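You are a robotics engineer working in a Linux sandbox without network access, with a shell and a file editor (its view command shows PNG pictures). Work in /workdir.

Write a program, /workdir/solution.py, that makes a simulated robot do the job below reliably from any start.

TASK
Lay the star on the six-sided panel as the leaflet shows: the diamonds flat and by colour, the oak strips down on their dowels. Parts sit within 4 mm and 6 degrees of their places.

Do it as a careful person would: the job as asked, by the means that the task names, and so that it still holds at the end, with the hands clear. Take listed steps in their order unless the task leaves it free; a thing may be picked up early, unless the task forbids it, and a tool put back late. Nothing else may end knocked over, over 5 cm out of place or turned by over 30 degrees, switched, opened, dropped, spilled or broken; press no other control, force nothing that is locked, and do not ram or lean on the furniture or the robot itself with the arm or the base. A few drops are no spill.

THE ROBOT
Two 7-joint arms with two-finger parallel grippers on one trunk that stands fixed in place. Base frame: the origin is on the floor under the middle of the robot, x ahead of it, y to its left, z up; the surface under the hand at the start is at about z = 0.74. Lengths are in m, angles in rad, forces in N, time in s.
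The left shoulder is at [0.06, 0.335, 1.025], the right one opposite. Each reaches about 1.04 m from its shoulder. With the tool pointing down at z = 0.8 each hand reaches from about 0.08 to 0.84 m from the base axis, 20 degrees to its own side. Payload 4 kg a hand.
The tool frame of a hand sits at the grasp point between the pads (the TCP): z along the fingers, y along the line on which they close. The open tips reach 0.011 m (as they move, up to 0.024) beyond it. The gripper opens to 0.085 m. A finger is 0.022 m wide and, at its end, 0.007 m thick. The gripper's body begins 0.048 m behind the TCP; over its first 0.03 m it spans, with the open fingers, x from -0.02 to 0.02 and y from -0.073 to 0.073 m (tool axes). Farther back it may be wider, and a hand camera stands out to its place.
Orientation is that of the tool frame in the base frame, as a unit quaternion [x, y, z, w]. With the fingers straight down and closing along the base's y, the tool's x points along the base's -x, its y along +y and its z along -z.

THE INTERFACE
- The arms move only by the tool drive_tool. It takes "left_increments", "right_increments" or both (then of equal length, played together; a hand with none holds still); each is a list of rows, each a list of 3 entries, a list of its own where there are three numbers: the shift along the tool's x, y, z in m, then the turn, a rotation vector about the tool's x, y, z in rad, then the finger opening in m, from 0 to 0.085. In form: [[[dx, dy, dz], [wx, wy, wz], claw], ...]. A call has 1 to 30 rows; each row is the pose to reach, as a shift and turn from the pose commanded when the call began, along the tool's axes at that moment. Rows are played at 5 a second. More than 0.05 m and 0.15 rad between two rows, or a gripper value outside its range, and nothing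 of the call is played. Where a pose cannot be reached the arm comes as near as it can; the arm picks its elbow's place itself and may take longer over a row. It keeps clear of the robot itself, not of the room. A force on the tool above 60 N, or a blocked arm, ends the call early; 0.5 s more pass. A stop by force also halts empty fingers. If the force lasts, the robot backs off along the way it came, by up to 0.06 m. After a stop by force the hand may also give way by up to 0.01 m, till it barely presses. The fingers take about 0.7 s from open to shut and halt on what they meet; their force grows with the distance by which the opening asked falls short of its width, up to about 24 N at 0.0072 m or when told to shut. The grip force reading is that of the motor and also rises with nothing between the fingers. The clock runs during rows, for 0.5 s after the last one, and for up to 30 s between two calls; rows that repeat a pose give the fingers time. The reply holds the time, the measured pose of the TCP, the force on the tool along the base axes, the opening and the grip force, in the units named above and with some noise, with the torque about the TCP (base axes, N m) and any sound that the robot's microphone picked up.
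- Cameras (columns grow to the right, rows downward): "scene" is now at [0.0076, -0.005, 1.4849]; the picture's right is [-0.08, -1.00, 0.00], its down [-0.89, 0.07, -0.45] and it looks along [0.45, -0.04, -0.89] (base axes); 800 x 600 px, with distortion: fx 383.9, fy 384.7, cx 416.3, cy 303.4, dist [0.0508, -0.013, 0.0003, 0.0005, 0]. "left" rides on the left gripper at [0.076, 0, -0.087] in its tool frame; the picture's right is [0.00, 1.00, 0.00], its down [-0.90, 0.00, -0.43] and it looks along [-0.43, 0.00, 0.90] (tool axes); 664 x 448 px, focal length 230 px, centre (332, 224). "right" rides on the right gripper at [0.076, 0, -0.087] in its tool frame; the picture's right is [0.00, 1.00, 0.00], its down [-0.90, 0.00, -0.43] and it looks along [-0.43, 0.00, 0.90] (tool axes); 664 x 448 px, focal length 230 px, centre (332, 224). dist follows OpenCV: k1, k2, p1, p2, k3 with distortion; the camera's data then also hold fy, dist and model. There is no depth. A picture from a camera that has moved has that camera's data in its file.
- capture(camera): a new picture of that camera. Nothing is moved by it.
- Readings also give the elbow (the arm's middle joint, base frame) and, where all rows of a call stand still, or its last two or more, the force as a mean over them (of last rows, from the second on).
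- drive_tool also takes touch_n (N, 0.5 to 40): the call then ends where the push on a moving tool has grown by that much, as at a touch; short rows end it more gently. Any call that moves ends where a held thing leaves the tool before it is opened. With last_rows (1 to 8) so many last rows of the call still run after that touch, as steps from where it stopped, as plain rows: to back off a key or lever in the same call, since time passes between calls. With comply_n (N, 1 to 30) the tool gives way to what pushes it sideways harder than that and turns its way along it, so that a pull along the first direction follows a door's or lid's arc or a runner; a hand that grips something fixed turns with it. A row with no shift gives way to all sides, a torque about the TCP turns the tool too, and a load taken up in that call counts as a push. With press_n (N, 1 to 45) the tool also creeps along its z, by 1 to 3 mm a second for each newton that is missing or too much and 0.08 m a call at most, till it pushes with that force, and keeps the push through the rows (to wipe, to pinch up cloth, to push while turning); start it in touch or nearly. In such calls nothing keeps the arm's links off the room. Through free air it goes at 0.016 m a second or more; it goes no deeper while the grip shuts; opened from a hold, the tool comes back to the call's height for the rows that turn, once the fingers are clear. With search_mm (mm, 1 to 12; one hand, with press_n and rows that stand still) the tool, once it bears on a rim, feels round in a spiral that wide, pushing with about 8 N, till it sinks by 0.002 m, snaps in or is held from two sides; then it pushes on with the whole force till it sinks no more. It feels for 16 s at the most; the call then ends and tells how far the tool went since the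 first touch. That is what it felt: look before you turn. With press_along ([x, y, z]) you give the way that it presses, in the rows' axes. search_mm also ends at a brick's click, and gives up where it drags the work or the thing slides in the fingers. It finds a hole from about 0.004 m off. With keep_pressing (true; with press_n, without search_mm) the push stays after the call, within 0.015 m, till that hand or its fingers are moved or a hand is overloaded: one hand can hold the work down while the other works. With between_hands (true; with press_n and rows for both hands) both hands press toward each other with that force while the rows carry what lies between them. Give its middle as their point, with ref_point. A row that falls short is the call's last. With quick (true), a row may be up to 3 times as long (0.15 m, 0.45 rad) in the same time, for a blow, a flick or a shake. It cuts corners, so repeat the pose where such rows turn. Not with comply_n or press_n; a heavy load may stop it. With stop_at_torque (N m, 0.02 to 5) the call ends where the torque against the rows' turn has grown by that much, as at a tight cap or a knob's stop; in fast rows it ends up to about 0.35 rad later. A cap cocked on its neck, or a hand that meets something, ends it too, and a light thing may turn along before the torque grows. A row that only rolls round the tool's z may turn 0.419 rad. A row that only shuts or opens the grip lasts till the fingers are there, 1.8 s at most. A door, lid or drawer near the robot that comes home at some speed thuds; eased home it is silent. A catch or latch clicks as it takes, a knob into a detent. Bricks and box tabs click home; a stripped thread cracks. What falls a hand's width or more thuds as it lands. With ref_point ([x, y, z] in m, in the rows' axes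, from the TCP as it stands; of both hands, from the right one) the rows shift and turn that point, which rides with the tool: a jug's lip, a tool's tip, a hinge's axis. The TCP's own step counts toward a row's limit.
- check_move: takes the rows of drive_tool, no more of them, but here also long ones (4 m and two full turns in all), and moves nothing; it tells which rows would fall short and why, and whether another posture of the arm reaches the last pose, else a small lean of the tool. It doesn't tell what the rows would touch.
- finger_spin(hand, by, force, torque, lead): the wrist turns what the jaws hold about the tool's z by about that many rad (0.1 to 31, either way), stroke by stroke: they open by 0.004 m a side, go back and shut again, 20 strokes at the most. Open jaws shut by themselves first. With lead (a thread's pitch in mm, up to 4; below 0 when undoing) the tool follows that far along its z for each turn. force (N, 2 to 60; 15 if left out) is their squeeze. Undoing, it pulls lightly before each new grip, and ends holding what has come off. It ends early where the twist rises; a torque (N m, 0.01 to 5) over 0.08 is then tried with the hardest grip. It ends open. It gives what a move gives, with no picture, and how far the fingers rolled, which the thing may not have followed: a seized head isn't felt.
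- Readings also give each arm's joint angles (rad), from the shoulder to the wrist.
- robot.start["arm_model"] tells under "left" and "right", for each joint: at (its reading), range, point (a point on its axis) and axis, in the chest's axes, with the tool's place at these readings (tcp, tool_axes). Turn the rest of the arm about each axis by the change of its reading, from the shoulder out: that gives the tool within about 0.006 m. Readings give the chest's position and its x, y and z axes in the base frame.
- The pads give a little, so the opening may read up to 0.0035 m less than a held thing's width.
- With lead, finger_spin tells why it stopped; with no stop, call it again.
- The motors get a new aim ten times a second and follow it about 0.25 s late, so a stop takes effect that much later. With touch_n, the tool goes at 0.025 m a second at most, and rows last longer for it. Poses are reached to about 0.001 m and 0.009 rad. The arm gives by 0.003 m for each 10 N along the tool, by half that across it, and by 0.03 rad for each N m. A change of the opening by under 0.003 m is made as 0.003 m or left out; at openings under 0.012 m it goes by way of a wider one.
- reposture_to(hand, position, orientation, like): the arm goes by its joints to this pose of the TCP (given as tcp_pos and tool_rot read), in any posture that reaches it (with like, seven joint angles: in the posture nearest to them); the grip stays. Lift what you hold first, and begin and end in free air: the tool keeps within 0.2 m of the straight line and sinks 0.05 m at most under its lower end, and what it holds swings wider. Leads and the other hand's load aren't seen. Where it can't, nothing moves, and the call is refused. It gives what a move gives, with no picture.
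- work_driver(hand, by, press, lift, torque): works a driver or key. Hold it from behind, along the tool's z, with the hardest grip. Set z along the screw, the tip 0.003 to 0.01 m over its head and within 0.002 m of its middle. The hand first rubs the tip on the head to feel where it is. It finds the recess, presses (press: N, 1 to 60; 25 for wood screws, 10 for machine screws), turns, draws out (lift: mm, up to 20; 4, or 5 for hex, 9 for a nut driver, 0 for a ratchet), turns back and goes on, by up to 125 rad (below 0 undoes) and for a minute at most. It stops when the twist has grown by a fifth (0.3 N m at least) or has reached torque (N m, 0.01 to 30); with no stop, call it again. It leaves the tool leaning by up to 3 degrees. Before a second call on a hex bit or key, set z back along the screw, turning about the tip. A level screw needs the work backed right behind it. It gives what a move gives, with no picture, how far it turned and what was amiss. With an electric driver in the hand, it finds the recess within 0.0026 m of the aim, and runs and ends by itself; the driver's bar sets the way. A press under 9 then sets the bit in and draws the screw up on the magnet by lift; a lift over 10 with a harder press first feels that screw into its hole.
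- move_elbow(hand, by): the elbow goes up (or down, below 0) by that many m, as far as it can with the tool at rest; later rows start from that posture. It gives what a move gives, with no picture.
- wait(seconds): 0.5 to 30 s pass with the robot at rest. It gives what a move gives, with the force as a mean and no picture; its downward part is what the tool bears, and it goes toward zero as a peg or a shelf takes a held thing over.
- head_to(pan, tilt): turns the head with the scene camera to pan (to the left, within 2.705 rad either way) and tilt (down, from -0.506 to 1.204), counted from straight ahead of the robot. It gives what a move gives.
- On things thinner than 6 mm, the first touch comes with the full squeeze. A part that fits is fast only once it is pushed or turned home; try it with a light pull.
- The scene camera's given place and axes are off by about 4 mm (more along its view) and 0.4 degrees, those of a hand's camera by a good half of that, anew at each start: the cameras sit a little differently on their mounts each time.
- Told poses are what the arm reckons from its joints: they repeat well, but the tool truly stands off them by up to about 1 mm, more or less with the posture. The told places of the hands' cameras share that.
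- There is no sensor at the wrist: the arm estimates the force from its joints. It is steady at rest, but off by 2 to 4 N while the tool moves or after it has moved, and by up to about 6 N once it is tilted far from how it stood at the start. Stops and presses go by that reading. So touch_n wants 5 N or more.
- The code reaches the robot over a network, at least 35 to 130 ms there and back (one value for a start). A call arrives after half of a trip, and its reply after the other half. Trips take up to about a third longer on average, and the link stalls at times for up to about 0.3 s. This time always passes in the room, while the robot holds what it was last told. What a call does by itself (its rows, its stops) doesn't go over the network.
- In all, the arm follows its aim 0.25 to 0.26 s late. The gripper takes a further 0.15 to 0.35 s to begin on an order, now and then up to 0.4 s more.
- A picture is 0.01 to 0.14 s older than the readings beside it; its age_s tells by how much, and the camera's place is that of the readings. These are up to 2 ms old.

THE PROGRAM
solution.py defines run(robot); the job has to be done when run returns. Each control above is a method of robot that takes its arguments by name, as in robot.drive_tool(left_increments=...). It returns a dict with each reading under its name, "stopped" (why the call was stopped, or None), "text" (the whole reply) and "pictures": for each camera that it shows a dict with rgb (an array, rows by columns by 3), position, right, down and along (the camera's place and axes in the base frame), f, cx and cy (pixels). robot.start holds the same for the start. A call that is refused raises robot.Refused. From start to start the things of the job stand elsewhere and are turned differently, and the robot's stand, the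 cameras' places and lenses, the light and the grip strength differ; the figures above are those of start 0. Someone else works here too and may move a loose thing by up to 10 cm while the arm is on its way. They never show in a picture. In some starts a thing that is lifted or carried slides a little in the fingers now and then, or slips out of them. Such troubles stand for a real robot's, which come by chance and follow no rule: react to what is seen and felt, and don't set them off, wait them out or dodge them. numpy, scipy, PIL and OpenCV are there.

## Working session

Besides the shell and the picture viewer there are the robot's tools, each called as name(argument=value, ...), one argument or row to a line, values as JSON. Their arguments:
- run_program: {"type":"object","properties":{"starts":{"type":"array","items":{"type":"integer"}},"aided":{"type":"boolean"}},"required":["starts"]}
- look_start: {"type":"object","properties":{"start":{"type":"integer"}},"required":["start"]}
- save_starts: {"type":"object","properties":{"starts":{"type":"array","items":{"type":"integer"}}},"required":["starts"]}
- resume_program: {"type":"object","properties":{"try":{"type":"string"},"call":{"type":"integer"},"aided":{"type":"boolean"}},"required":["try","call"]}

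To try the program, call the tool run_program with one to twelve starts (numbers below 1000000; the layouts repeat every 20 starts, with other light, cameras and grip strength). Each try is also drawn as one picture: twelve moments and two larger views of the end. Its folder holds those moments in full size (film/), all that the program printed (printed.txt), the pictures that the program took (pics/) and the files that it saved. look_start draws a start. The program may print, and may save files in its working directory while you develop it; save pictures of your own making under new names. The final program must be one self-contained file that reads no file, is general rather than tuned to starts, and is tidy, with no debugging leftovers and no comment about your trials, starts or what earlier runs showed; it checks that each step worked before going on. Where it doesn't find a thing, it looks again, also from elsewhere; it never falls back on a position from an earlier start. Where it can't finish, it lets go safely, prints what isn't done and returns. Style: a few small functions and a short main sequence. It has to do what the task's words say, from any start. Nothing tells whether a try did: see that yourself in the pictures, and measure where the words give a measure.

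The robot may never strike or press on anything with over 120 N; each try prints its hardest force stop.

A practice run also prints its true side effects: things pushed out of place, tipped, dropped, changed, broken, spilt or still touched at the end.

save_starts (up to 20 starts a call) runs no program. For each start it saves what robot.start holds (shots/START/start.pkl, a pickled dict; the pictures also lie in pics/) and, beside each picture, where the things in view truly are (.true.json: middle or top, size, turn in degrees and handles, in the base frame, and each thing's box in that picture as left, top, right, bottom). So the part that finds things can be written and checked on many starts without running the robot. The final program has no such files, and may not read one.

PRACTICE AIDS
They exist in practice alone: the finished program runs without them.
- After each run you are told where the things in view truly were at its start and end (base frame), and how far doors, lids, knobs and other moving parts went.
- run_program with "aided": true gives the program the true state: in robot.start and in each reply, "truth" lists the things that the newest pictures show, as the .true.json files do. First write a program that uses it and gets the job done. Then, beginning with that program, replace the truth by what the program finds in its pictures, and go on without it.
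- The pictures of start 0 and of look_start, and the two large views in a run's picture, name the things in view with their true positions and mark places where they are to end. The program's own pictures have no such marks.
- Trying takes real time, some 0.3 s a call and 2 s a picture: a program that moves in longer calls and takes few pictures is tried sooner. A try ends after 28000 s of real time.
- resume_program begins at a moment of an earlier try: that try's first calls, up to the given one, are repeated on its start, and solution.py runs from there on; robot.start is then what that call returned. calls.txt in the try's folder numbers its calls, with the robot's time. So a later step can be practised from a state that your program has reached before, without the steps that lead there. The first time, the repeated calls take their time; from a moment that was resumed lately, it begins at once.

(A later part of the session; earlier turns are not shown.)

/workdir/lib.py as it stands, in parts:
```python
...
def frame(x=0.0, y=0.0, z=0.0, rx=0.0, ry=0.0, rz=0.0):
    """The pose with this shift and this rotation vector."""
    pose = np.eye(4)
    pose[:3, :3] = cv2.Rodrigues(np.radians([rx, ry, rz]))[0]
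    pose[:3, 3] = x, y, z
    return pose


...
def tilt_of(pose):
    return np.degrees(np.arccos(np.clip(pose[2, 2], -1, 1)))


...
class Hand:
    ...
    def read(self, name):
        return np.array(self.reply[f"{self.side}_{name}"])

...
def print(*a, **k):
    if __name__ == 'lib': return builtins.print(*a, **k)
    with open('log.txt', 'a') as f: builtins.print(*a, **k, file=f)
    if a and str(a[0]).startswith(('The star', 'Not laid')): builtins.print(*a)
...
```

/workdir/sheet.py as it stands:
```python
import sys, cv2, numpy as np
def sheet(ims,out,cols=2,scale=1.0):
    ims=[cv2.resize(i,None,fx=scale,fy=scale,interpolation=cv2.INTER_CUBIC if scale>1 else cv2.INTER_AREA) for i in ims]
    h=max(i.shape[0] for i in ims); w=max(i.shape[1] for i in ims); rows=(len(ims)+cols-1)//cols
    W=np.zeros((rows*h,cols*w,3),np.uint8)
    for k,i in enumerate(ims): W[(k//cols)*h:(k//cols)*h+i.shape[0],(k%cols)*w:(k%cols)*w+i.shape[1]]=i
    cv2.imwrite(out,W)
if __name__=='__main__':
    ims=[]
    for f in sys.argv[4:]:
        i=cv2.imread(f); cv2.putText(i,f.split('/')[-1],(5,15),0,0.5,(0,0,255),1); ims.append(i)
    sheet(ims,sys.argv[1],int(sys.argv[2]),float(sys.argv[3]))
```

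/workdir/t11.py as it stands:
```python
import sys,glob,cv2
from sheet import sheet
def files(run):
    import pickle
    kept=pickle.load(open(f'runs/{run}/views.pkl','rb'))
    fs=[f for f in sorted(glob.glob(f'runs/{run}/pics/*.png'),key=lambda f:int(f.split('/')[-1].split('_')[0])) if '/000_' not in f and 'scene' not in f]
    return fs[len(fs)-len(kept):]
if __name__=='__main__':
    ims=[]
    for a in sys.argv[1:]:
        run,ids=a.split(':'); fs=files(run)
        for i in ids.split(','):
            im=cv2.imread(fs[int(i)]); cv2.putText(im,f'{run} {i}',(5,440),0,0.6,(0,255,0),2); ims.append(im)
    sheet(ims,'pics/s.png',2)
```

View /workdir/pics/s.png

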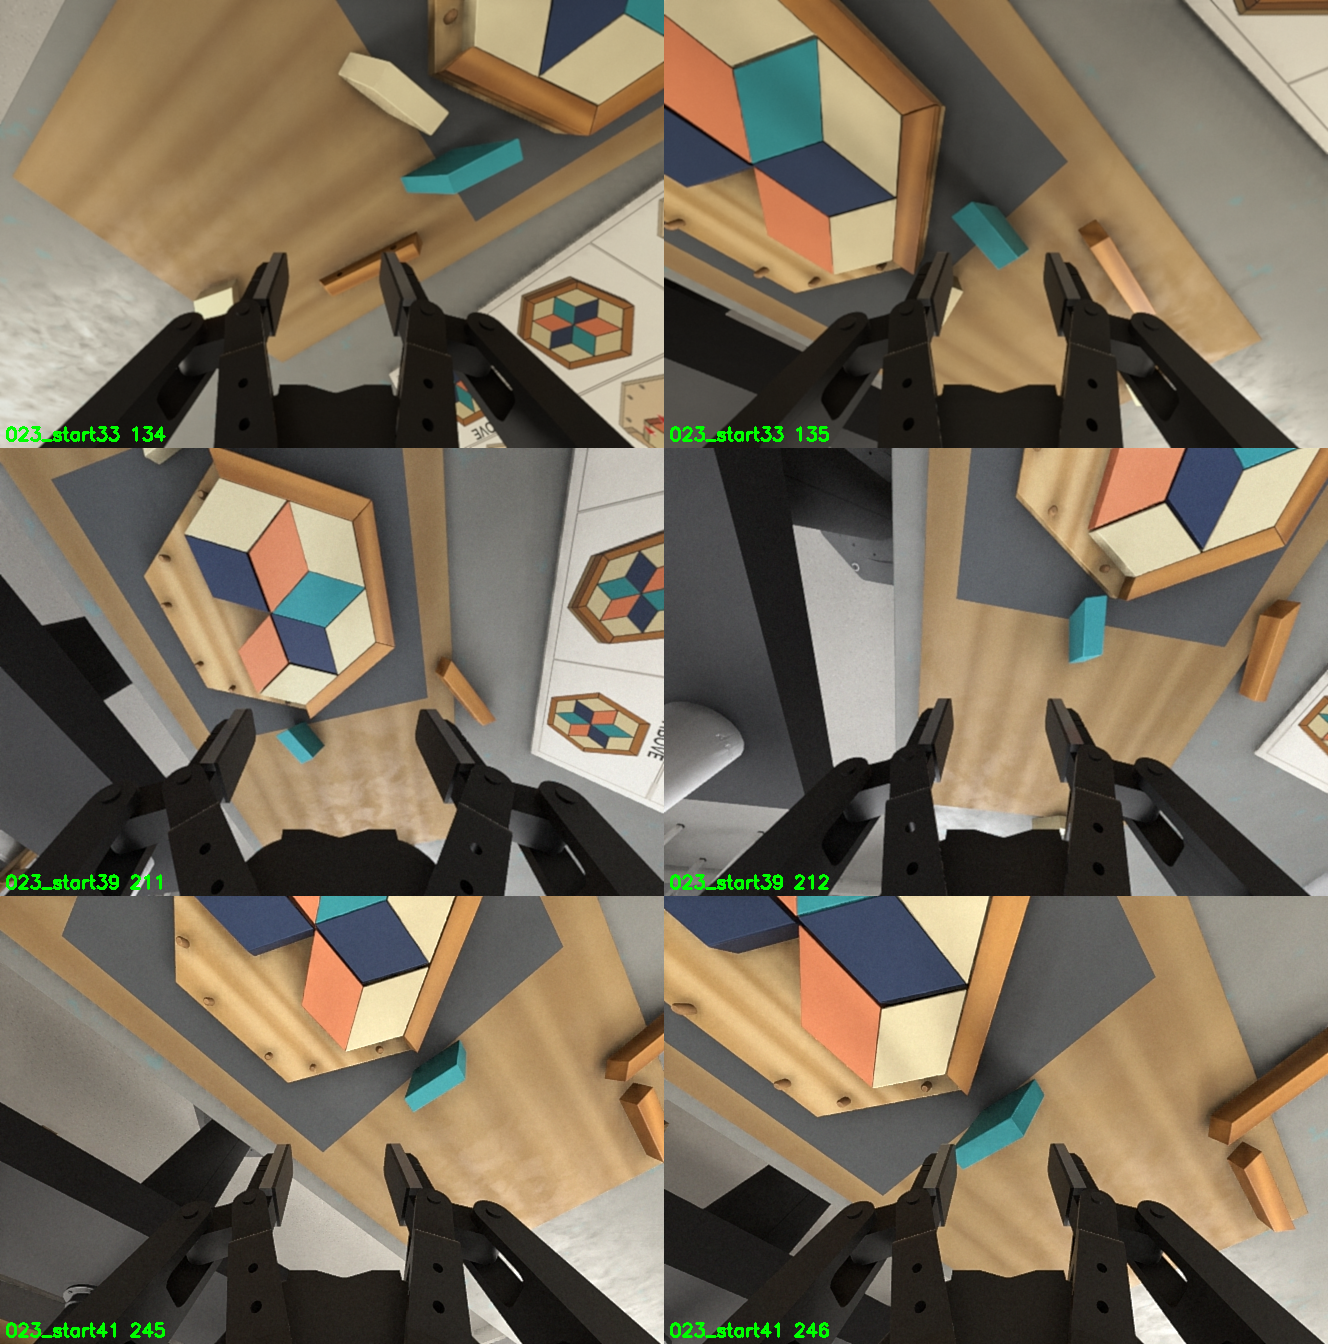

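```bash
cd /workdir; sed -n '800,1420p' runs/023_start31/log.txt | grep -v -E 'placed [0-8] ' | cut -c1-190 | grep -v '^  grasp' | grep -v '^  panel' | head -330
```

```text
  view 166 right 1299.9
  view 167 right 1301.8
   spot cream 0.29 [456.09 -22.49 754.8  -10.  ]
   spot teal 0.53 [ 522.09 -266.49  784.79   20.  ]
   spot cream 0.33 [ 466.09 -190.49  775.79  -65.  ]
ROUND place 8 cream laid 8 loose 15 missing [] t 1301.8 cpu 317 [ 0.17  0.5  -0.19  1.75  0.12  0.9   0.02]
  view 168 left 1313.9
   spot cream 0.42 [452.09 -18.49 754.8   -5.  ]
  view 169 left 1316.8
  measure cream [455.3  -22.87 766.88 -36.21 -14.42 -14.1 ] roll 0 fit 0.86
   edges cream [(114, 0.83), (114, 0.89)] colour 120 1.0
  gripped 0.0413 [-0.47 -0.14 -0.07  0.03 -0.2   0.03]
  aside 0 [535.45 232.32 780.88   0.27  -0.27  90.  ] 0.02126965749475722
DROPPED cream [452.   -11.   827.   -18.24  -2.19  15.24] [-41.72 109.46  44.96]
Looking again: dropped on purpose
  view 170 left 1337.4
  view 171 left 1339.5
   spot cream 0.31 [448.2  -15.24 754.8    0.  ]
ROUND place 8 cream laid 8 loose 14 missing [] t 1339.5 cpu 326 [ 0.71  1.19 -0.63  0.41  0.58  1.61  1.93]
  view 172 left 1351.4
   spot cream 0.34 [454.2  -21.24 754.8  -20.  ]
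  view 173 left 1354.8
  measure cream [455.12 -21.63 766.82 -37.18 -11.69 -19.18] roll 0 fit 0.86
   edges cream [(91, 0.85), (91, 0.86)] colour 120 1.0
  gripped 0.0413 [-0.07 -0.56  0.17 -0.05 -0.03  0.06]
  aside 0 [535.45 224.14 780.69  -0.29   0.29  90.  ] 0.021269657495091895
  view 174 left 1381.8
  view 175 left 1383.7
ROUND place 8 cream laid 8 loose 14 missing [] t 1383.7 cpu 335 [ 0.62  0.79 -0.45  1.26  0.34  1.16  0.48]
  view 176 left 1392.2
   spot cream 0.7 [490.33 162.73 754.8    0.  ]
  view 177 left 1394.9
  measure cream [489.99 163.16 756.74   0.    -0.65  -0.77] roll 0 fit 0.86
   edges cream [(91, 0.8), (91, 0.93)] colour 120 1.0
  gripped 0.0408 [-0.17 -0.5   0.35 -0.05 -0.25 -0.31]
  view 178 left 1404.7
  view 179 left 1406.4
  hold [ 0.04 -0.16 -0.61  0.08  1.72 -0.4 ] z 23.7 [ 52.32  -4.2  -22.64  50.66  54.9   54.87  54.53] 0.0408   edges cream [(67, 0.84)]
  down [0. 0.] [-0.45 -0.63 -7.81  0.28  0.01  0.07] entry 11.6 0.012
  pressed -0.08
  view 180 left 1429.2
  view 181 left 1431.2
ROUND place 9 cream laid 9 loose 13 missing [] t 1431.2 cpu 337 [ 0.68  1.18 -0.63  0.46  0.58  1.59  1.74]
  view 182 right 1439.1
Looking again: the part is not where it was
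  view 183 right 1443.5
  view 184 right 1445.4
   spot cream 0.3 [ 463.98 -182.3   785.03  -65.  ]
   spot cream 0.29 [ 417.98 -160.3   776.03  -65.  ]
ROUND place 9 cream laid 9 loose 14 missing [] t 1445.4 cpu 344 [ 0.32  0.47 -0.27  1.82  0.16  0.88  0.2 ]
  view 185 right 1455.2
   spot cream 0.34 [ 401.98 -176.3   776.03  -65.  ]
   spot cream 0.3 [ 505.98 -102.3   776.03   55.  ]
  view 186 right 1460.0
  measure cream [ 408.57 -174.36  751.85    8.44   -0.82  -63.3 ] roll 0 fit 0.61
   edges cream [(82, 0.61), (56, 0.54)] colour 7 0.0
Looking again: the part could not be made out
  view 187 right 1466.4
  view 188 right 1468.3
   spot cream 0.42 [ 458.36 -186.4   784.57  -65.  ]
   spot cream 0.35 [ 414.36 -162.4   775.57  -65.  ]
   spot cream 0.34 [510.36 -96.4  775.57  55.  ]
ROUND place 9 cream laid 9 loose 15 missing [] t 1468.3 cpu 354 [ 0.08  0.65 -0.38  1.52  0.26  1.03  0.96]
  view 189 right 1477.4
   spot cream 0.36 [ 400.36 -176.4   775.57  -65.  ]
  view 190 right 1482.0
  measure cream [ 408.48 -174.57  751.41    8.15   -0.69  -63.34] roll 0 fit 0.59
   edges cream [(83, 0.58), (57, 0.56)] colour 6 0.0
Looking again: the part could not be made out
  view 191 right 1488.9
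  view 192 right 1490.9
   spot cream 0.28 [ 294.13 -204.16  754.8    55.  ]
ROUND place 9 cream laid 9 loose 13 missing [] t 1490.9 cpu 366 [ 0.09  0.65 -0.37  1.51  0.26  1.03  0.96]
   SHORT right 1499.5 [ 216.5  -224.9   860.3     0.52   -0.    -95.11] [-2.59 -9.47  0.43  0.31 -0.34 -0.11] [-1.7 -1.7  0. ] [-0.13  0.13 -0.77  2.53  0.19  0.51  0.68] 0.0525 FELL SHORT
Looking again: the hand did not arrive
unwound right 1505.0 [ 419.8  -360.   1050.1    -0.      0.12  -59.75] [-0.5   0.17 -0.48  1.68  0.08  1.31  2.1 ] [ 0.12 -0.37  1.44]
  view 193 right 1509.0
  view 194 right 1511.0
   spot cream 0.32 [ 456.14 -192.25  784.67  -65.  ]
ROUND place 9 cream laid 9 loose 13 missing [] t 1511.0 cpu 372 [ 0.12  0.72 -0.46  1.41  0.33  1.09  1.46]
  view 195 right 1520.4
   spot cream 0.49 [ 505.45 -544.09  754.8   -55.  ]
  view 196 right 1523.3
  measure cream [ 505.52 -544.94  757.28   -0.64   -3.58  -57.23] roll 0 fit 0.66
   edges cream [(91, 0.69), (91, 0.62)] colour 0 0.0
  gripped 0.0413 [ 0.23  0.02  0.24 -0.   -0.11  0.24]
DROPPED cream [ 473.2  -224.8   827.     -0.      0.23  -33.61] [-12.55 -93.55  43.19]
Looking again: dropped on purpose
  view 197 right 1544.7
  view 198 right 1546.6
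   spot cream 0.58 [ 465.73 -204.31  785.03   30.  ]
   spot cream 0.34 [ 417.73 -160.31  776.03  -65.  ]
ROUND place 9 cream laid 9 loose 13 missing [] t 1546.6 cpu 382 [ 0.13  0.75 -0.55  1.39  0.41  1.12  1.82]
  view 199 left 1557.7
   spot cream 0.76 [536.33 232.73 754.8   60.  ]
  view 200 left 1560.5
  measure cream [535.14 231.87 756.86  -0.98  -0.05  60.81] roll 0 fit 0.85
   edges cream [(114, 0.85), (91, 0.88)] colour 120 1.0
  gripped 0.0408 [-0.15 -0.06  0.17 -0.03  0.11 -0.04]
  view 201 left 1572.4
  view 202 left 1574.1
  hold [ 0.71  0.34 -0.06 -0.03  2.86  0.19] z 23.8 [45.75 -0.92  3.7  37.67 61.74 61.77 61.19] 0.0408   edges cream [(74, 0.88)]
  blocked [ -3.47   2.21 -23.19  -0.41  -0.12  -0.17]
  view 203 left 1579.9
  view 204 left 1581.7
  hold [-0.06  0.14  0.17 -0.05  0.01  0.1 ] z 23.8 [71.14 -3.69  4.31 67.2  59.11 58.85 59.16] 0.0408   edges cream [(74, 0.76)]
  blocked [ -4.02   1.61 -23.47  -0.26   0.23   0.4 ]
Looking again: the part would not go down
  aside 0 [555.9  131.5  780.76   2.1   -2.24  90.01] 0.026891228127150522
DROPPED cream [538.7   48.   827.6    0.    -0.26 103.9 ] [ 32.46 152.69  43.33]
Looking again: dropped on purpose
  view 205 left 1599.9
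  view 206 left 1601.9
   spot cream 0.63 [ 466.41 -201.49  766.85   10.  ]
ROUND place 9 cream laid 9 loose 12 missing [] t 1601.9 cpu 391 [ 0.72  0.78 -0.29  1.24  0.22  1.16  0.31]
  view 207 left 1610.1
   spot cream 0.73 [532.33  -1.27 754.8  -40.  ]
   spot cream 0.67 [490.33  68.73 754.8    5.  ]
  view 208 left 1613.0
  measure cream [490.73  67.56 757.18   1.01   0.32   5.44] roll 0 fit 0.9
   edges cream [(114, 0.89), (91, 0.94)] colour 120 1.0
  gripped 0.0408 [-0.08 -0.11 -0.01 -0.09  0.14  0.04]
  view 209 left 1623.4
  view 210 left 1625.2
  hold [ 0.27  0.38 -0.01 -0.02  2.6   0.07] z 24.0 [40.91 -3.32  5.82 40.34 53.9  54.9  53.76] 0.0408   edges cream [(70, 0.86)]
  blocked [ -3.21   3.08 -23.69   0.22   0.01  -0.12]
  view 211 left 1631.0
  view 212 left 1632.7
  hold [-0.21  0.28 -0.05 -0.04  0.    0.06] z 24.0 [67.96 -1.55  6.1  65.24 56.94 55.74 56.5 ] 0.0408   edges cream [(69, 0.76)]
  blocked [ -4.3    1.97 -16.64  -0.01   0.17  -0.26]
Looking again: the part would not go down
  aside 0 [416.09  70.96 780.74   1.88  -1.99  90.01] 0.029247012125424167
  view 213 left 1652.9
  view 214 left 1654.8
   spot cream 0.62 [ 468.38 -199.66  766.64   10.  ]
ROUND place 9 cream laid 9 loose 13 missing [] t 1654.8 cpu 400 [ 0.6   0.97 -0.34  0.85  0.28  1.36  0.72]
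  view 215 left 1663.2
   spot cream 0.75 [418.38  72.34 754.8  -60.  ]
  view 216 left 1666.0
  measure cream [417.42  72.85 756.31   1.31  -0.56 -60.23] roll 0 fit 0.87
   edges cream [(114, 0.85), (91, 0.92)] colour 120 1.0
  gripped 0.0408 [-0.25 -0.11 -0.18  0.08  0.08 -0.07]
DROPPED cream [ 506.5  -187.2   826.7     0.15    0.31  146.54] [ 12.52 -50.25  42.  ]
Looking again: dropped on purpose
  view 217 left 1683.1
  view 218 left 1685.1
   spot cream 0.62 [ 498.64 -183.6   784.76    0.  ]
   spot cream 0.36 [ 468.64 -201.6   766.76    5.  ]
ROUND place 9 cream laid 9 loose 13 missing [] t 1685.1 cpu 407 [ 0.69  0.79 -0.09  1.19  0.07  1.17 -0.2 ]
  view 219 right 1698.2
   spot cream 0.5 [ 498.64 -185.6   784.76   -5.  ]
  view 220 right 1701.5
  measure cream [ 497.43 -184.91  784.83   -1.81   -0.81   -2.54] roll 0 fit 0.66
   edges cream [(110, 0.65), (90, 0.68)] colour 0 0.0
  gripped 0.0408 [-0.42  0.1  -0.06 -0.2  -0.17  0.17]
  aside 0 [ 395.45 -360.51  780.86   -0.13   -0.13  -90.  ] 0.02963191487983758
  view 221 right 1727.7
  view 222 right 1729.6
   spot cream 0.61 [ 467.92 -200.2   766.98    5.  ]
   spot cream 0.38 [513.92 -98.2  766.98  55.  ]
   spot cream 0.36 [ 411.92 -166.2   766.98  -65.  ]
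ROUND place 9 cream laid 9 loose 14 missing [] t 1729.6 cpu 419 [ 0.33  0.63  0.02  1.5  -0.02  1.02  1.27]
  view 223 right 1736.8
   spot cream 0.47 [531.92  -4.2  754.8  -40.  ]
   spot cream 0.34 [511.92 -98.2  766.98  60.  ]
  view 224 right 1740.2
  measure cream [513.25 -97.7  768.44  -2.19  -4.42  57.89] roll 0 fit 0.84
   edges cream [(68, 0.85), (60, 0.84)] colour 0 0.0
  drag [-14.25  -8.23] 1.1620444350329198e-15
  view 225 right 1753.1
  view 226 right 1755.0
   spot cream 0.62 [ 467.92 -200.04  766.7     5.  ]
ROUND place 6 orange laid 8 loose 13 missing [] t 1755.0 cpu 426 [ 0.08  0.53 -0.31  1.72  0.19  0.93  2.11]
  view 227 left 1766.8
   spot cream 0.78 [531.92  -2.04 754.8  -40.  ]
  view 228 left 1770.1
  measure cream [531.32  -2.17 757.56   0.94  -0.78 -42.24] roll 0 fit 0.85
   edges cream [(113, 0.84), (91, 0.88)] colour 88 1.0
  gripped 0.0408 [-0.27 -0.31  0.07  0.04  0.25  0.1 ]
  aside 0 [435.45 100.18 780.74  -0.2    0.2   90.  ] 0.025750630964770753
  view 229 left 1792.2
  view 230 left 1794.2
   spot cream 0.61 [ 468.26 -199.68  766.58   10.  ]
ROUND place 9 cream laid 9 loose 13 missing [] t 1794.2 cpu 435 [ 0.66  0.94 -0.16  0.87  0.14  1.34  0.78]
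  view 231 right 1806.1
   spot cream 0.68 [ 396.29 -370.35  754.8    60.  ]
  view 232 right 1808.9
  measure cream [ 396.57 -369.06  757.82   -2.93   -0.3    59.82] roll 0 fit 0.76
   edges cream [(114, 0.73), (91, 0.79)] colour 0 0.0
  gripped 0.0408 [ 0.26  0.36  0.53 -0.24 -0.24 -0.01]
  view 233 right 1819.8
  view 234 right 1821.5
  hold [-0.25  0.36  0.82  0.03  0.04 -0.  ] z 23.4 [64.11 -1.15 -2.95 62.96 52.88 54.02 52.86] 0.0408   edges cream [(77, 0.7)]
  blocked [ -3.54  -2.44 -16.01   0.01  -0.17   0.03]
  view 235 right 1827.8
  view 236 right 1829.5
  hold [ 0.07 -0.04  0.21  0.04  0.06  0.02] z 24.3 [74.5   3.94 -0.47 73.44 64.44 64.49 64.27] 0.0408   edges cream [(77, 0.87)]
  blocked [ -3.25  -1.35 -15.95   0.13  -0.07   0.16]
Looking again: the part would not go down
  aside 0 [ 395.1  -335.6   781.32   -0.22   -0.33  -90.  ] 0.028476049586641343
  view 237 right 1850.4
  view 238 right 1852.3
   spot cream 0.6 [ 467.92 -200.41  766.63   10.  ]
ROUND place 6 orange laid 8 loose 13 missing [] t 1852.3 cpu 445 [ 0.24  0.63 -0.13  1.51  0.08  1.01  1.18]
  view 239 left 1864.1
   spot orange 0.7 [410.33 212.73 754.8    0.  ]
  view 240 left 1866.9
  measure orange [408.88 212.87 756.66   0.3   -0.73   1.37] roll 0 fit 0.87
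   edges orange [(91, 0.81), (91, 0.93)] colour 120 1.0
  gripped 0.0408 [ 0.46 -0.03  0.27  0.03 -0.11 -0.06]
  view 241 left 1878.1
  view 242 left 1879.9
  hold [-0.26  0.09  1.07  0.03 -0.01  0.12] z 23.7 [ 38.53  -4.12 -18.82  39.11  32.13  32.72 -15.21] 0.0408   edges orange [(70, 0.63)]
  blocked [ -0.2    4.07 -15.07   0.02   0.     0.25]
  view 243 left 1886.6
  view 244 left 1888.3
  hold [ 0.15  0.1  -0.77  0.01  0.01 -0.09] z 24.8 [ 37.77  -3.39 -15.99  33.95  33.44  33.63 -15.36] 0.0408   edges orange [(69, 0.54)]
  down [0. 0.] [  0.5   -1.73 -15.14   0.47  -0.01  -0.17] entry 11.0 0.012
Looking again: the part would not go down
  aside 0 [515.65 131.34 780.84   0.12  -0.05  90.  ] 0.02596707634800853
DROPPED orange [514.1  -40.3  827.8    0.    -0.    87.57] [20.61 64.78 43.21]
Looking again: dropped on purpose
  view 245 left 1911.6
  view 246 left 1913.5
   spot cream 0.61 [ 468.59 -199.76  766.71   10.  ]
ROUND place 9 cream laid 9 loose 12 missing [] t 1913.5 cpu 454 [ 0.82  0.74 -0.04  1.28  0.03  1.12  0.75]
  view 247 left 1921.6
   spot cream 0.74 [436.33  90.73 754.8  -60.  ]
  view 248 left 1924.4
  measure cream [435.31  91.88 756.66   0.49  -0.81 -60.03] roll 0 fit 0.89
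   edges cream [(114, 0.88), (91, 0.92)] colour 120 1.0
  gripped 0.0408 [ 0.48 -0.39  0.57 -0.   -0.32 -0.03]
DROPPED cream [470.9  -65.8  828.6    0.56   0.14 124.05] [-26.85  84.11  43.67]
Looking again: dropped on purpose
  view 249 left 1942.5
  view 250 left 1944.4
   spot cream 0.44 [458.73  -7.81 754.8  -30.  ]
   spot orange 0.66 [510.73 -95.81 784.97  60.  ]
   spot cream 0.63 [ 468.73 -199.81  766.97   10.  ]
ROUND place 6 orange laid 8 loose 13 missing [] t 1944.4 cpu 461 [ 0.97  0.79  0.13  1.18 -0.1   1.18  0.14]
  view 251 left 1952.3
   spot orange 0.69 [508.73 -95.81 784.97  60.  ]
  view 252 left 1955.8
  measure orange [508.49 -96.58 785.55  -0.23   1.03  60.98] roll 0 fit 0.72
   edges orange [(91, 0.69), (91, 0.74)] colour 63 1.0
  gripped 0.0408 [ 0.03 -0.17 -0.04 -0.    0.16 -0.23]
  view 253 left 1967.0
  view 254 left 1968.7
  hold [-1.17  0.02  1.57  0.01  0.06  0.05] z 24.0 [46.32 -1.14 -8.96 45.91 43.31 43.4   6.52] 0.0408   edges orange [(68, 0.69)]
  blocked [  0.61   3.64 -15.8    0.17  -0.06   0.04]
  view 255 left 1975.2
  view 256 left 1976.9
  hold [-0.09 -0.08 -0.1   0.02  0.07  0.02] z 25.6 [45.82 -2.83  2.57 44.7  42.19 42.45 31.25] 0.0408   edges orange [(68, 0.69)]
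  blocked [  0.05   2.88 -15.72  -0.19   0.11   0.07]
Looking again: the part would not go down
  aside 0 [475.4  102.56 782.3    0.     0.05  90.  ] 0.026017208970421403
  view 257 left 1997.7
  view 258 left 1999.6
   spot orange 0.73 [ 504.76 -103.55  766.62   55.  ]
   spot cream 0.62 [ 468.76 -199.55  766.62   10.  ]
ROUND place 6 orange laid 8 loose 14 missing [] t 1999.6 cpu 474 [ 0.7   0.94 -0.04  0.86  0.03  1.34  0.84]
  view 259 left 2007.2
   spot orange 0.74 [ 504.76 -103.55  766.62   55.  ]
  view 260 left 2010.5
  measure orange [ 504.53 -103.46  768.81    0.42   -1.2    56.76] roll 0 fit 0.85
   edges orange [(88, 0.86), (69, 0.88)] colour 115 1.0
  drag [10.09  7.5 ] 0.055833218324074764
  pressed -0.14
  view 261 left 2030.8
  view 262 left 2032.8
   spot cream 0.65 [ 468.99 -199.66  766.83   10.  ]
ROUND place 9 cream laid 9 loose 13 missing [] t 2032.8 cpu 481 [ 1.    0.85  0.17  1.06 -0.13  1.24 -0.27]
  view 263 left 2041.5
Looking again: the part is not where it was
  view 264 left 2046.5
  view 265 left 2048.5
   spot cream 0.42 [458.95  -5.79 754.8  -30.  ]
   spot cream 0.7 [ 468.95 -199.79  766.67   10.  ]
ROUND place 9 cream laid 9 loose 12 missing [] t 2048.5 cpu 487 [ 1.    1.06  0.44  0.63 -0.38  1.5  -1.27]
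  view 266 right 2063.4
   spot cream 0.69 [ 394.95 -329.79  754.8    60.  ]
  view 267 right 2066.3
  measure cream [ 395.75 -328.22  756.64    0.18    2.22   59.91] roll 0 fit 0.75
   edges cream [(91, 0.75), (91, 0.76)] colour 0 0.0
  gripped 0.0408 [ 0.13 -0.19  0.25 -0.05 -0.25 -0.21]
DROPPED cream [ 450.6  -246.2   827.3    -0.24   -0.    -62.42] [ -34.42 -130.43   43.15]
Looking again: dropped on purpose
  view 268 right 2084.5
  view 269 right 2086.5
   spot cream 0.69 [ 444.6  -268.51  754.8   -50.  ]
   spot cream 0.62 [ 468.6  -200.51  767.3     5.  ]
   spot cream 0.42 [514.6  -98.51 767.3   55.  ]
   spot cream 0.32 [ 410.6  -168.51  767.3   -65.  ]
ROUND place 9 cream laid 9 loose 13 missing [] t 2086.5 cpu 494 [ 0.1   0.71 -0.46  1.42  0.33  1.08  1.44]
  view 270 right 2096.0
   spot cream 0.49 [458.6  -10.51 754.8  -30.  ]
Looking again: the part is not where it was
Not laid: {'cream': 3, 'blue': 1, 'orange': 1, 'teal': 1, 'oak': 3}
```

```bash
cd /workdir; python3 t11.py 023_start31:222,223,224,186,168,169
```

```text
(no output)
```

View /workdir/pics/s.png

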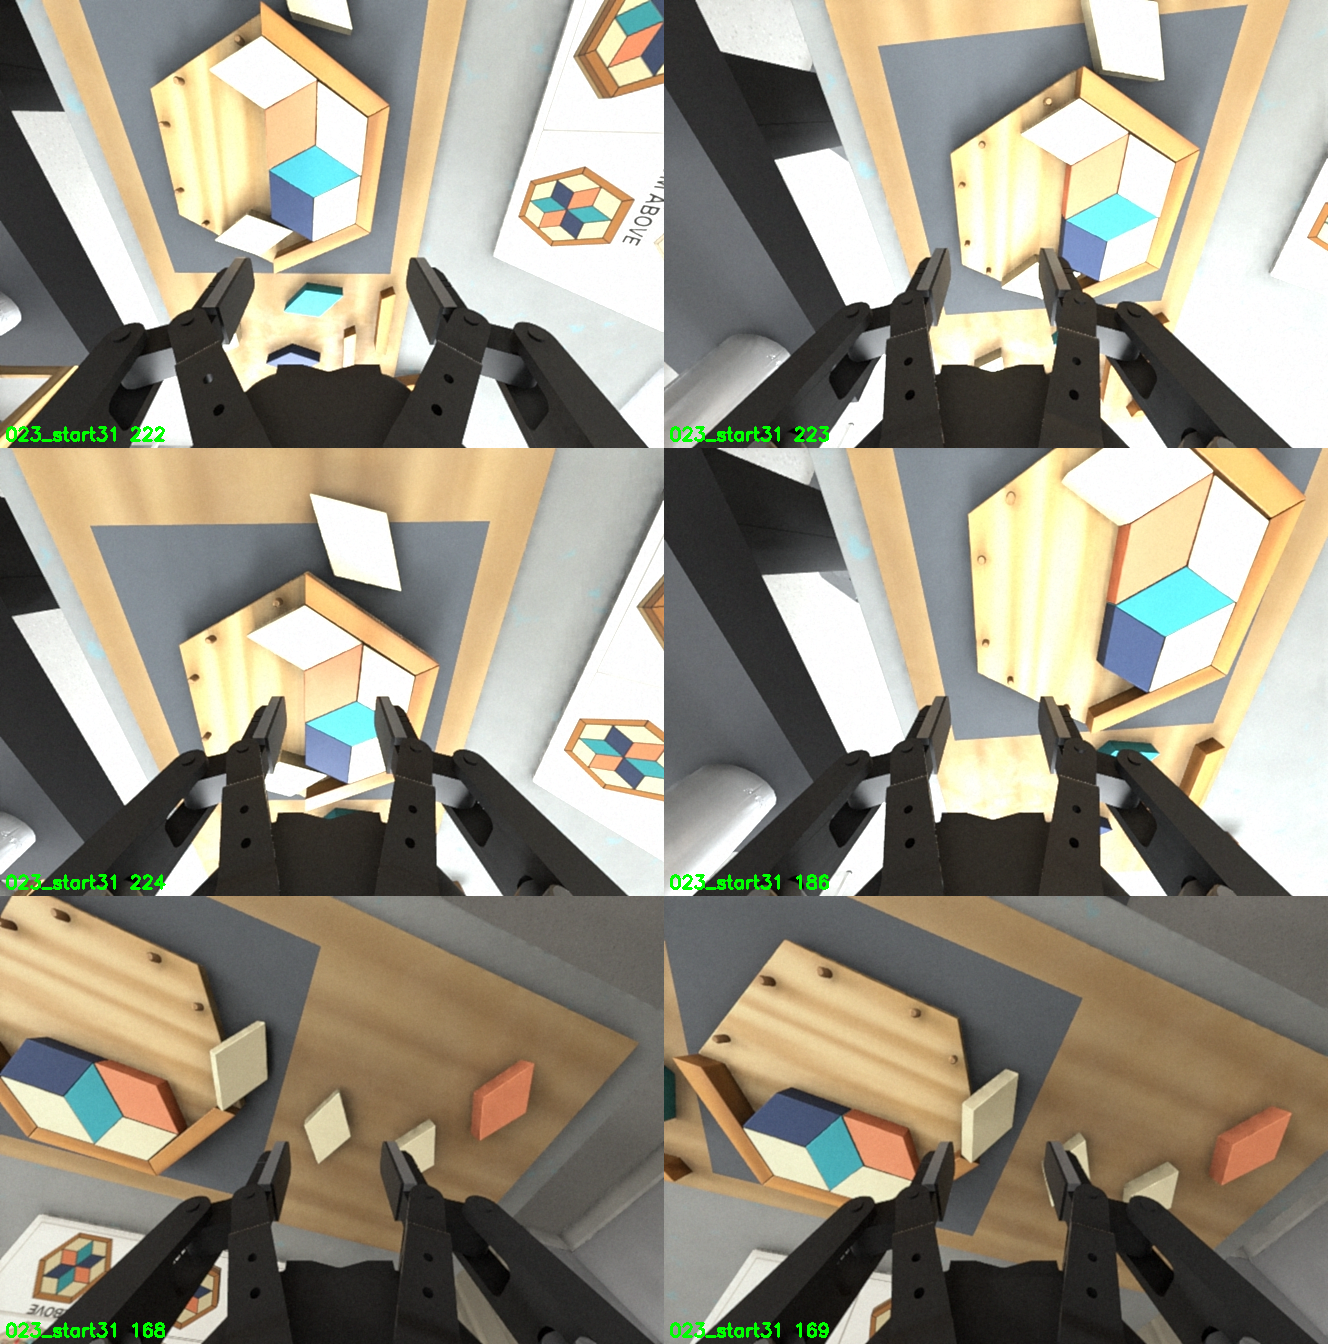

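```bash
cd /workdir; cat mk_meas.py t9.py; grep -n -B3 "could not be made out" runs/023_start*/log.txt | grep -E "measure" | cut -c1-170
```

```text
"""collect measure cases: (run, view a, view b, kind, spotted pose, measured pose, hiders state)"""
from dbg import *
import re, sys, glob, pickle, os
F=lambda v:L.frame(v[0]/1e3,v[1]/1e3,v[2]/1e3,*v[3:])
cases=pickle.load(open('meas.pkl','rb')) if os.path.exists('meas.pkl') else []
for d in sorted(glob.glob(f'runs/{sys.argv[1]}_*')):
    run=d[5:]; V=views(run); B=pickle.load(open(d+'/bench.pkl','rb')); seen=[]; k=-1
    for l in open(d+'/log.txt'):
        if l.startswith('ROUND'): k+=1
        if l.startswith('  view'): seen.append(int(l.split()[1]))
        if l.startswith('  measure'):
            kind=l.split()[1]; v=[float(x) for x in re.findall(r'-?\d+\.?\d*',l.split('[')[1].split(']')[0])]
            st=B[k]; a,b=seen[-2:]; onp=L.apart(F(v),st['panel'])<0.13
            sp=[s for dz in ((0.014,0.023,0.032) if onp else (0.002,)) for s in L.spot(V[a],[kind],[v[0]/1e3,v[1]/1e3,st['home'][2,3]+dz],0.09) if L.apart(s[2],F(v))<0.04]
            if not sp: print('nospot',run,l); continue
            cases.append(dict(run=run,a=a,b=b,kind=kind,guess=max(sp,key=lambda s:s[0])[2],old=v,panel=st['panel'],laid=st['laid'],home=st['home']))
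pickle.dump(cases,open('meas.pkl','wb')); print(len(cases))
from dbg import *
import sys, time, io, contextlib
cases=pickle.load(open('meas.pkl','rb')); cur=None
np.set_printoptions(precision=1,suppress=True,linewidth=200)
means=[]
for n,c in enumerate(cases):
    if len(sys.argv)>1 and not eval(sys.argv[1]): continue
    if c['run']!=cur: cur=c['run']; V=views(cur)
    vs=[V[c['a']],V[c['b']]]; hid=[(L.PANEL,c['panel'],-0.0005)]+[(L.LEAFLET[i].shape,c['panel']@L.LEAFLET[i].pose,-0.0005) for i in c['laid']]
    t=time.time()
    with contextlib.redirect_stdout(io.StringIO()): p=L.measure(vs,L.Part(c['kind'],c['guess']),hid)
    t=time.time()-t
    if p is None: print(n,cur,c['kind'],'NONE',c['old'],round(t,1)); continue
    P=L.Part(c['kind'],p); f=L.fit_pose(vs,P.shape,p,np.full(6,1e-4),hid,(2,))[1]; means.append(f.mean())
    if f.mean()<0.75 or L.tilt_of(P.upright)>4 or t>3 or P.roll or L.norm(L.mm(p)[:3]-c['old'][:3])>1.5: print(n,cur,c['kind'],L.mm(P.upright),'roll',P.roll,'old',np.array(c['old']),round(f.mean(),2),len(f),round(t,1))
print(np.percentile(means,[0,5,10,25,50,100]).round(2).tolist())
runs/023_start31/log.txt-222-  measure cream [ 424.21 -177.52  829.45   -3.79   17.37  -61.48] roll 0 fit 0.31
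runs/023_start31/log.txt-354-  measure cream [ 415.1  -167.11  745.42   -1.3    -0.02  -63.  ] roll 0 fit 0.97
runs/023_start31/log.txt-396-  measure cream [ 405.99 -161.63  771.64    5.     -2.68  -63.05] roll 0 fit 0.44
runs/023_start31/log.txt-781-  measure cream [ 408.35 -174.64  751.26   10.53   -0.42  -63.21] roll 0 fit 0.59
runs/023_start31/log.txt-914-  measure cream [ 408.57 -174.36  751.85    8.44   -0.82  -63.3 ] roll 0 fit 0.61
runs/023_start31/log.txt-938-  measure cream [ 408.48 -174.57  751.41    8.15   -0.69  -63.34] roll 0 fit 0.59
runs/023_start33/log.txt-294-  measure cream [461.68 174.54 756.8   -0.5   -0.42   9.72] roll 0 fit 0.42
runs/023_start33/log.txt-633-  measure teal [ 561.39 -262.77  750.75  -65.59  -58.92   47.44] roll 0 fit 0.36
runs/023_start33/log.txt-676-  measure teal [ 553.15 -258.76  760.11    9.18   12.9    51.46] roll 0 fit 0.28
runs/023_start33/log.txt-767-  measure teal [ 558.47 -262.32  757.67  -65.65  -57.76   49.8 ] roll 0 fit 0.32
runs/023_start33/log.txt-854-  measure teal [ 553.56 -257.84  760.28    8.02   11.05   50.86] roll 0 fit 0.28
runs/023_start39/log.txt-47-  measure oak [ 572.22 -263.43  756.19    2.14   -1.31  -90.15] roll 0 fit 0.51
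runs/023_start39/log.txt-592-  measure teal [ 478.52 -122.12  744.08    1.69    1.95   77.59] roll 0 fit 0.37
runs/023_start39/log.txt-615-  measure teal [ 478.43 -120.71  742.53   -0.57    2.66   76.32] roll 0 fit 0.43
runs/023_start41/log.txt-227-  measure cream [637.18 171.68 758.85   4.86 -18.36 -24.28] roll 0 fit 0.33
runs/023_start41/log.txt-242-  measure cream [648.77 189.29 758.04 -12.19  17.53 -51.6 ] roll 0 fit 0.43
runs/023_start41/log.txt-257-  measure cream [611.03 198.69 773.23 -26.85 -14.55 -67.51] roll 0 fit 0.42
runs/023_start41/log.txt-291-  measure cream [618.43 239.73 748.43   4.13   0.52 -53.58] roll 0 fit 0.41
runs/023_start41/log.txt-304-  measure cream [619.21 243.06 744.2   13.11   7.53 -48.81] roll 0 fit 0.47
runs/023_start41/log.txt-319-  measure cream [613.89 193.35 761.83   9.83 -14.15 -53.07] roll 0 fit 0.43
runs/023_start41/log.txt-334-  measure cream [616.27 244.6  739.77  11.94   7.55 -55.72] roll 0 fit 0.37
runs/023_start41/log.txt-504-  measure cream [613.84 236.59 774.23  24.46  -6.54 -50.7 ] roll 0 fit 0.41
runs/023_start41/log.txt-805-  measure teal [583.28 -89.41 731.74  -4.03   3.81  21.23] roll 0 fit 0.44
runs/023_start41/log.txt-828-  measure teal [590.96 -91.02 728.61  -3.6    0.27  21.29] roll 0 fit 0.43
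runs/023_start41/log.txt-851-  measure teal [588.08 -70.32 763.84 -20.95   0.81  24.23] roll 0 fit 0.4
runs/023_start41/log.txt-874-  measure teal [598.43 -56.21 762.05 -25.28  12.45  21.54] roll 0 fit 0.39
runs/023_start41/log.txt-897-  measure teal [595.28 -53.4  766.58 -20.02  18.3   19.94] roll 0 fit 0.44
runs/023_start41/log.txt-920-  measure teal [588.97 -58.49 786.91 -30.47   6.6   22.43] roll 0 fit 0.4
runs/023_start41/log.txt-963-  measure teal [596.52 -52.33 765.93 -14.4   19.3   20.53] roll 0 fit 0.36
runs/023_start41/log.txt-986-  measure teal [595.66 -52.32 767.5  -17.24  19.15  20.05] roll 0 fit 0.4
runs/023_start41/log.txt-1009-  measure teal [589.92 -87.93 735.6   -3.64  -5.49  24.29] roll 0 fit 0.47
runs/023_start41/log.txt-1100-  measure teal [596.37 -52.77 766.15 -15.47  18.65  19.99] roll 0 fit 0.37
runs/023_start41/log.txt-1123-  measure teal [595.64 -52.89 767.62 -17.67  21.97  18.8 ] roll 0 fit 0.43
runs/023_start41/log.txt-1146-  measure teal [597.07 -53.04 767.35 -20.6   14.02  21.51] roll 0 fit 0.43
```

```bash
cd /workdir; cat > t12.py <<'E'
import re,glob,sys,numpy as np, lib as L
for d in sorted(glob.glob('runs/02[0-9]_*')):
    try: t=open(d+'/log.txt').read().splitlines()
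    except: continue
    for i,l in enumerate(t):
        if l.startswith('  measure'):
            v=[float(x) for x in re.findall(r'-?\d+\.?\d*',l.split('[')[1].split(']')[0])]
            p=L.frame(*v); fit=float(l.split()[-1])
            if fit>0.5 and (L.tilt_of(p)>18): print(d[5:],i+1,l.split()[1],v,'tilt',round(L.tilt_of(p)),l[l.find('roll'):])
E
python3 t12.py; grep -h -B4 -A3 "missed the part" runs/023*/log.txt | cut -c1-170 | head -70
```

```text
021_start20 188 teal [359.91, -511.77, 755.76, 22.73, 1.71, -7.9] tilt 23 roll 0 fit 0.89
021_start28 304 cream [560.31, -368.11, 753.87, 18.83, -5.12, 29.38] tilt 19 roll 0 fit 0.91
021_start28 413 orange [475.02, 161.98, 765.67, -24.77, -4.81, 33.98] tilt 25 roll 0 fit 0.86
023_start31 539 orange [313.05, 17.72, 754.1, -14.44, -15.48, 86.96] tilt 19 roll 0 fit 0.79
023_start31 662 cream [461.08, -24.21, 770.9, -38.23, -15.01, -22.44] tilt 41 roll 0 fit 0.77
023_start31 687 cream [459.1, -23.02, 768.19, -40.26, -14.06, -19.38] tilt 42 roll 0 fit 0.84
023_start31 712 cream [456.66, -23.83, 768.22, -42.03, -14.52, -18.56] tilt 44 roll 0 fit 0.88
023_start31 737 cream [456.37, -23.94, 767.72, -35.27, -14.26, -13.9] tilt 38 roll 0 fit 0.84
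023_start31 820 cream [455.3, -22.87, 766.88, -36.21, -14.42, -14.1] tilt 39 roll 0 fit 0.86
023_start31 845 cream [455.12, -21.63, 766.82, -37.18, -11.69, -19.18] tilt 39 roll 0 fit 0.86
023_start33 495 orange [509.89, -7.08, 776.4, -13.88, 30.81, 73.25] tilt 31 roll 0 fit 0.76
023_start33 989 teal [551.2, -265.9, 768.79, -40.21, 85.11, -54.34] tilt 89 roll 0 fit 0.79
023_start35 681 orange [484.72, 164.51, 767.39, -27.3, 2.46, 68.44] tilt 26 roll 0 fit 0.79
023_start35 767 teal [491.88, 66.08, 776.41, -23.1, -13.2, 0.44] tilt 27 roll 0 fit 0.81
023_start38 297 orange [445.04, -19.36, 764.63, -22.8, -3.83, 40.49] tilt 23 roll 0 fit 0.86
023_start39 140 oak [548.5, 128.06, 776.07, -22.28, -9.17, -97.11] tilt 21 roll 0 fit 0.79
023_start39 160 oak [548.88, 130.95, 775.29, -21.93, -8.54, -96.78] tilt 21 roll 0 fit 0.81
023_start39 563 teal [479.45, -109.19, 767.26, 47.76, 2.56, -50.72] tilt 46 roll 0 fit 0.87
023_start41 130 oak [626.66, 0.43, 773.58, 9.71, -35.2, -155.59] tilt 26 roll 0 fit 0.78
023_start41 523 cream [653.03, 188.73, 768.8, -25.05, 39.96, -54.65] tilt 45 roll 0 fit 0.78
023_start41 548 cream [655.04, 188.23, 766.41, -19.31, 31.74, -52.93] tilt 36 roll 0 fit 0.8
023_start46 371 cream [487.86, -147.95, 775.57, 18.95, -12.16, -3.55] tilt 23 roll 0 fit 0.84
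023_start49 667 cream [550.0, -76.02, 773.47, 18.13, -22.23, 38.02] tilt 28 roll 0 fit 0.82
023_start49 846 cream [514.79, -63.41, 767.33, 38.85, -4.78, -70.09] tilt 37 roll 0 fit 0.86
023_start49 876 cream [518.12, -62.42, 767.23, 38.66, -0.96, -59.42] tilt 37 roll 0 fit 0.86
  measure orange [385.13 163.07 756.45   0.57  -0.67   1.21] roll 0 fit 0.89
   edges orange [(91, 0.82), (91, 0.95)] colour 120 1.0
  grasp 0.2777780748507865 31.0 0.0329 [ 0.    0.   24.01  0.   -0.   30.  ]
  gripped 0.0 [-0.86 -0.25 -0.44  0.41  0.23  0.11]
Looking again: the fingers missed the part
  view 116 left 903.1
  view 117 left 905.2
  panel [ 489.46 -129.95  760.41   -0.01   -0.06   -3.1 ] 676 0.71
--
   edges cream [(91, 0.85), (91, 0.9)] colour 120 0.98
  grasp 1.0008880543930552 190.0 0.016 [   2.85   -5.18   23.27   -4.61   18.74 -148.99]
   SHORT left 1200.8 [ 456.6   -11.4   799.2     4.09  -45.33 -163.58] [-2.43 -4.72  8.95  0.51 -0.4  -0.1 ] [-3.9  5.8 19.9] [ 0.09  0.79 -0.55  1.97 -0.41  0.14 -0.22] 
  gripped 0.0 [ 1.84  4.9  -8.96 -0.97  0.58  0.02]
Looking again: the fingers missed the part
   SHORT left 1205.8 [ 453.     -2.7   826.5    -1.19    1.36 -169.66] [ 1.83 -0.78 -9.33 -0.99  0.71 -0.16] [ 0.2 -0.1 -0.2] [ 0.78  0.73  0.13  1.54 -0.11  0.9  -0.79] 
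  view 152 left 1207.6
  view 153 left 1209.5
--
  measure teal [ 551.2  -265.9   768.79  -40.21   85.11  -54.34] roll 0 fit 0.79
   edges teal [(114, 0.86), (91, 0.72)] colour 120 0.98
  grasp 0.44034441182556594 -100.0 0.0157 [-10.29 -17.94  12.2   58.08 -15.39 -27.24]
  gripped 0.0161 [ 0.36 -0.52 -0.29 -0.   -0.26 -0.01]
Looking again: the fingers missed the part
  view 212 right 1571.7
  view 213 right 1573.6
  panel [ 486.42 -128.2   760.61   -0.01   -0.09    0.31] 643 0.64
--
  measure teal [ 424.26 -298.84  756.29    0.54   -0.27  -34.59] roll 0 fit 0.91
   edges teal [(91, 0.93), (91, 0.9)] colour 120 1.0
  grasp 0.32858471517342336 -65.0 0.0563 [  0.     0.    24.01  -0.    -0.   -30.  ]
  gripped 0.0 [-0.88  0.07 -0.3   0.51 -0.05  0.09]
Looking again: the fingers missed the part
  view 52 right 414.8
  view 53 right 416.7
  panel [535.8   72.61 760.75  -0.05   0.1    0.3 ] 635 0.79
--
  measure oak [ 571.84 -413.64  756.93    1.54   -0.8   -89.95] roll 0 fit 0.83
   edges oak [(116, 0.86), (87, 0.78)] colour 67 0.89
  grasp 0.1011428713984506 -90.0 0.0106 [ 0.  0. 25. -0. -0.  0.]
  gripped 0.0 [ 0.34  0.16  0.13  0.32  0.16 -0.36]
Looking again: the fingers missed the part
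  view 14 right 132.0
  view 15 right 134.0
  panel [ 485.03 -128.57  760.76   -0.06    0.01   -0.22] 272 0.97
--
   edges cream [(114, 0.78), (114, 0.78)] colour 120 1.0
  grasp 2.2560658266112013 93.0 0.0097 [ -4.82  -7.06  20.53 -11.12 -30.7  146.76]
   SHORT left 925.8 [661.9  188.6  806.    13.66  18.94  92.  ] [-1.4  -5.35 13.62 -0.49  0.02  0.06] [-6.1  1.4 25. ] [ 0.13  1.34 -0.24  0.34  0.09  1.81  1.29] 0.0108 
  gripped 0.0108 [  2.18   5.76 -15.59   0.43   0.2   -0.22]
Looking again: the fingers missed the part
   SHORT left 930.7 [668.5  190.6  828.     0.13   0.51  93.24] [  1.1   -0.56 -16.18   0.41  -0.23   0.11] [ 0.8  0.8 -1.3] [ 0.13  0.96 -0.2   1.06  0.18  1.15  1.19] 0
  view 129 left 932.5
  view 130 left 934.4
```

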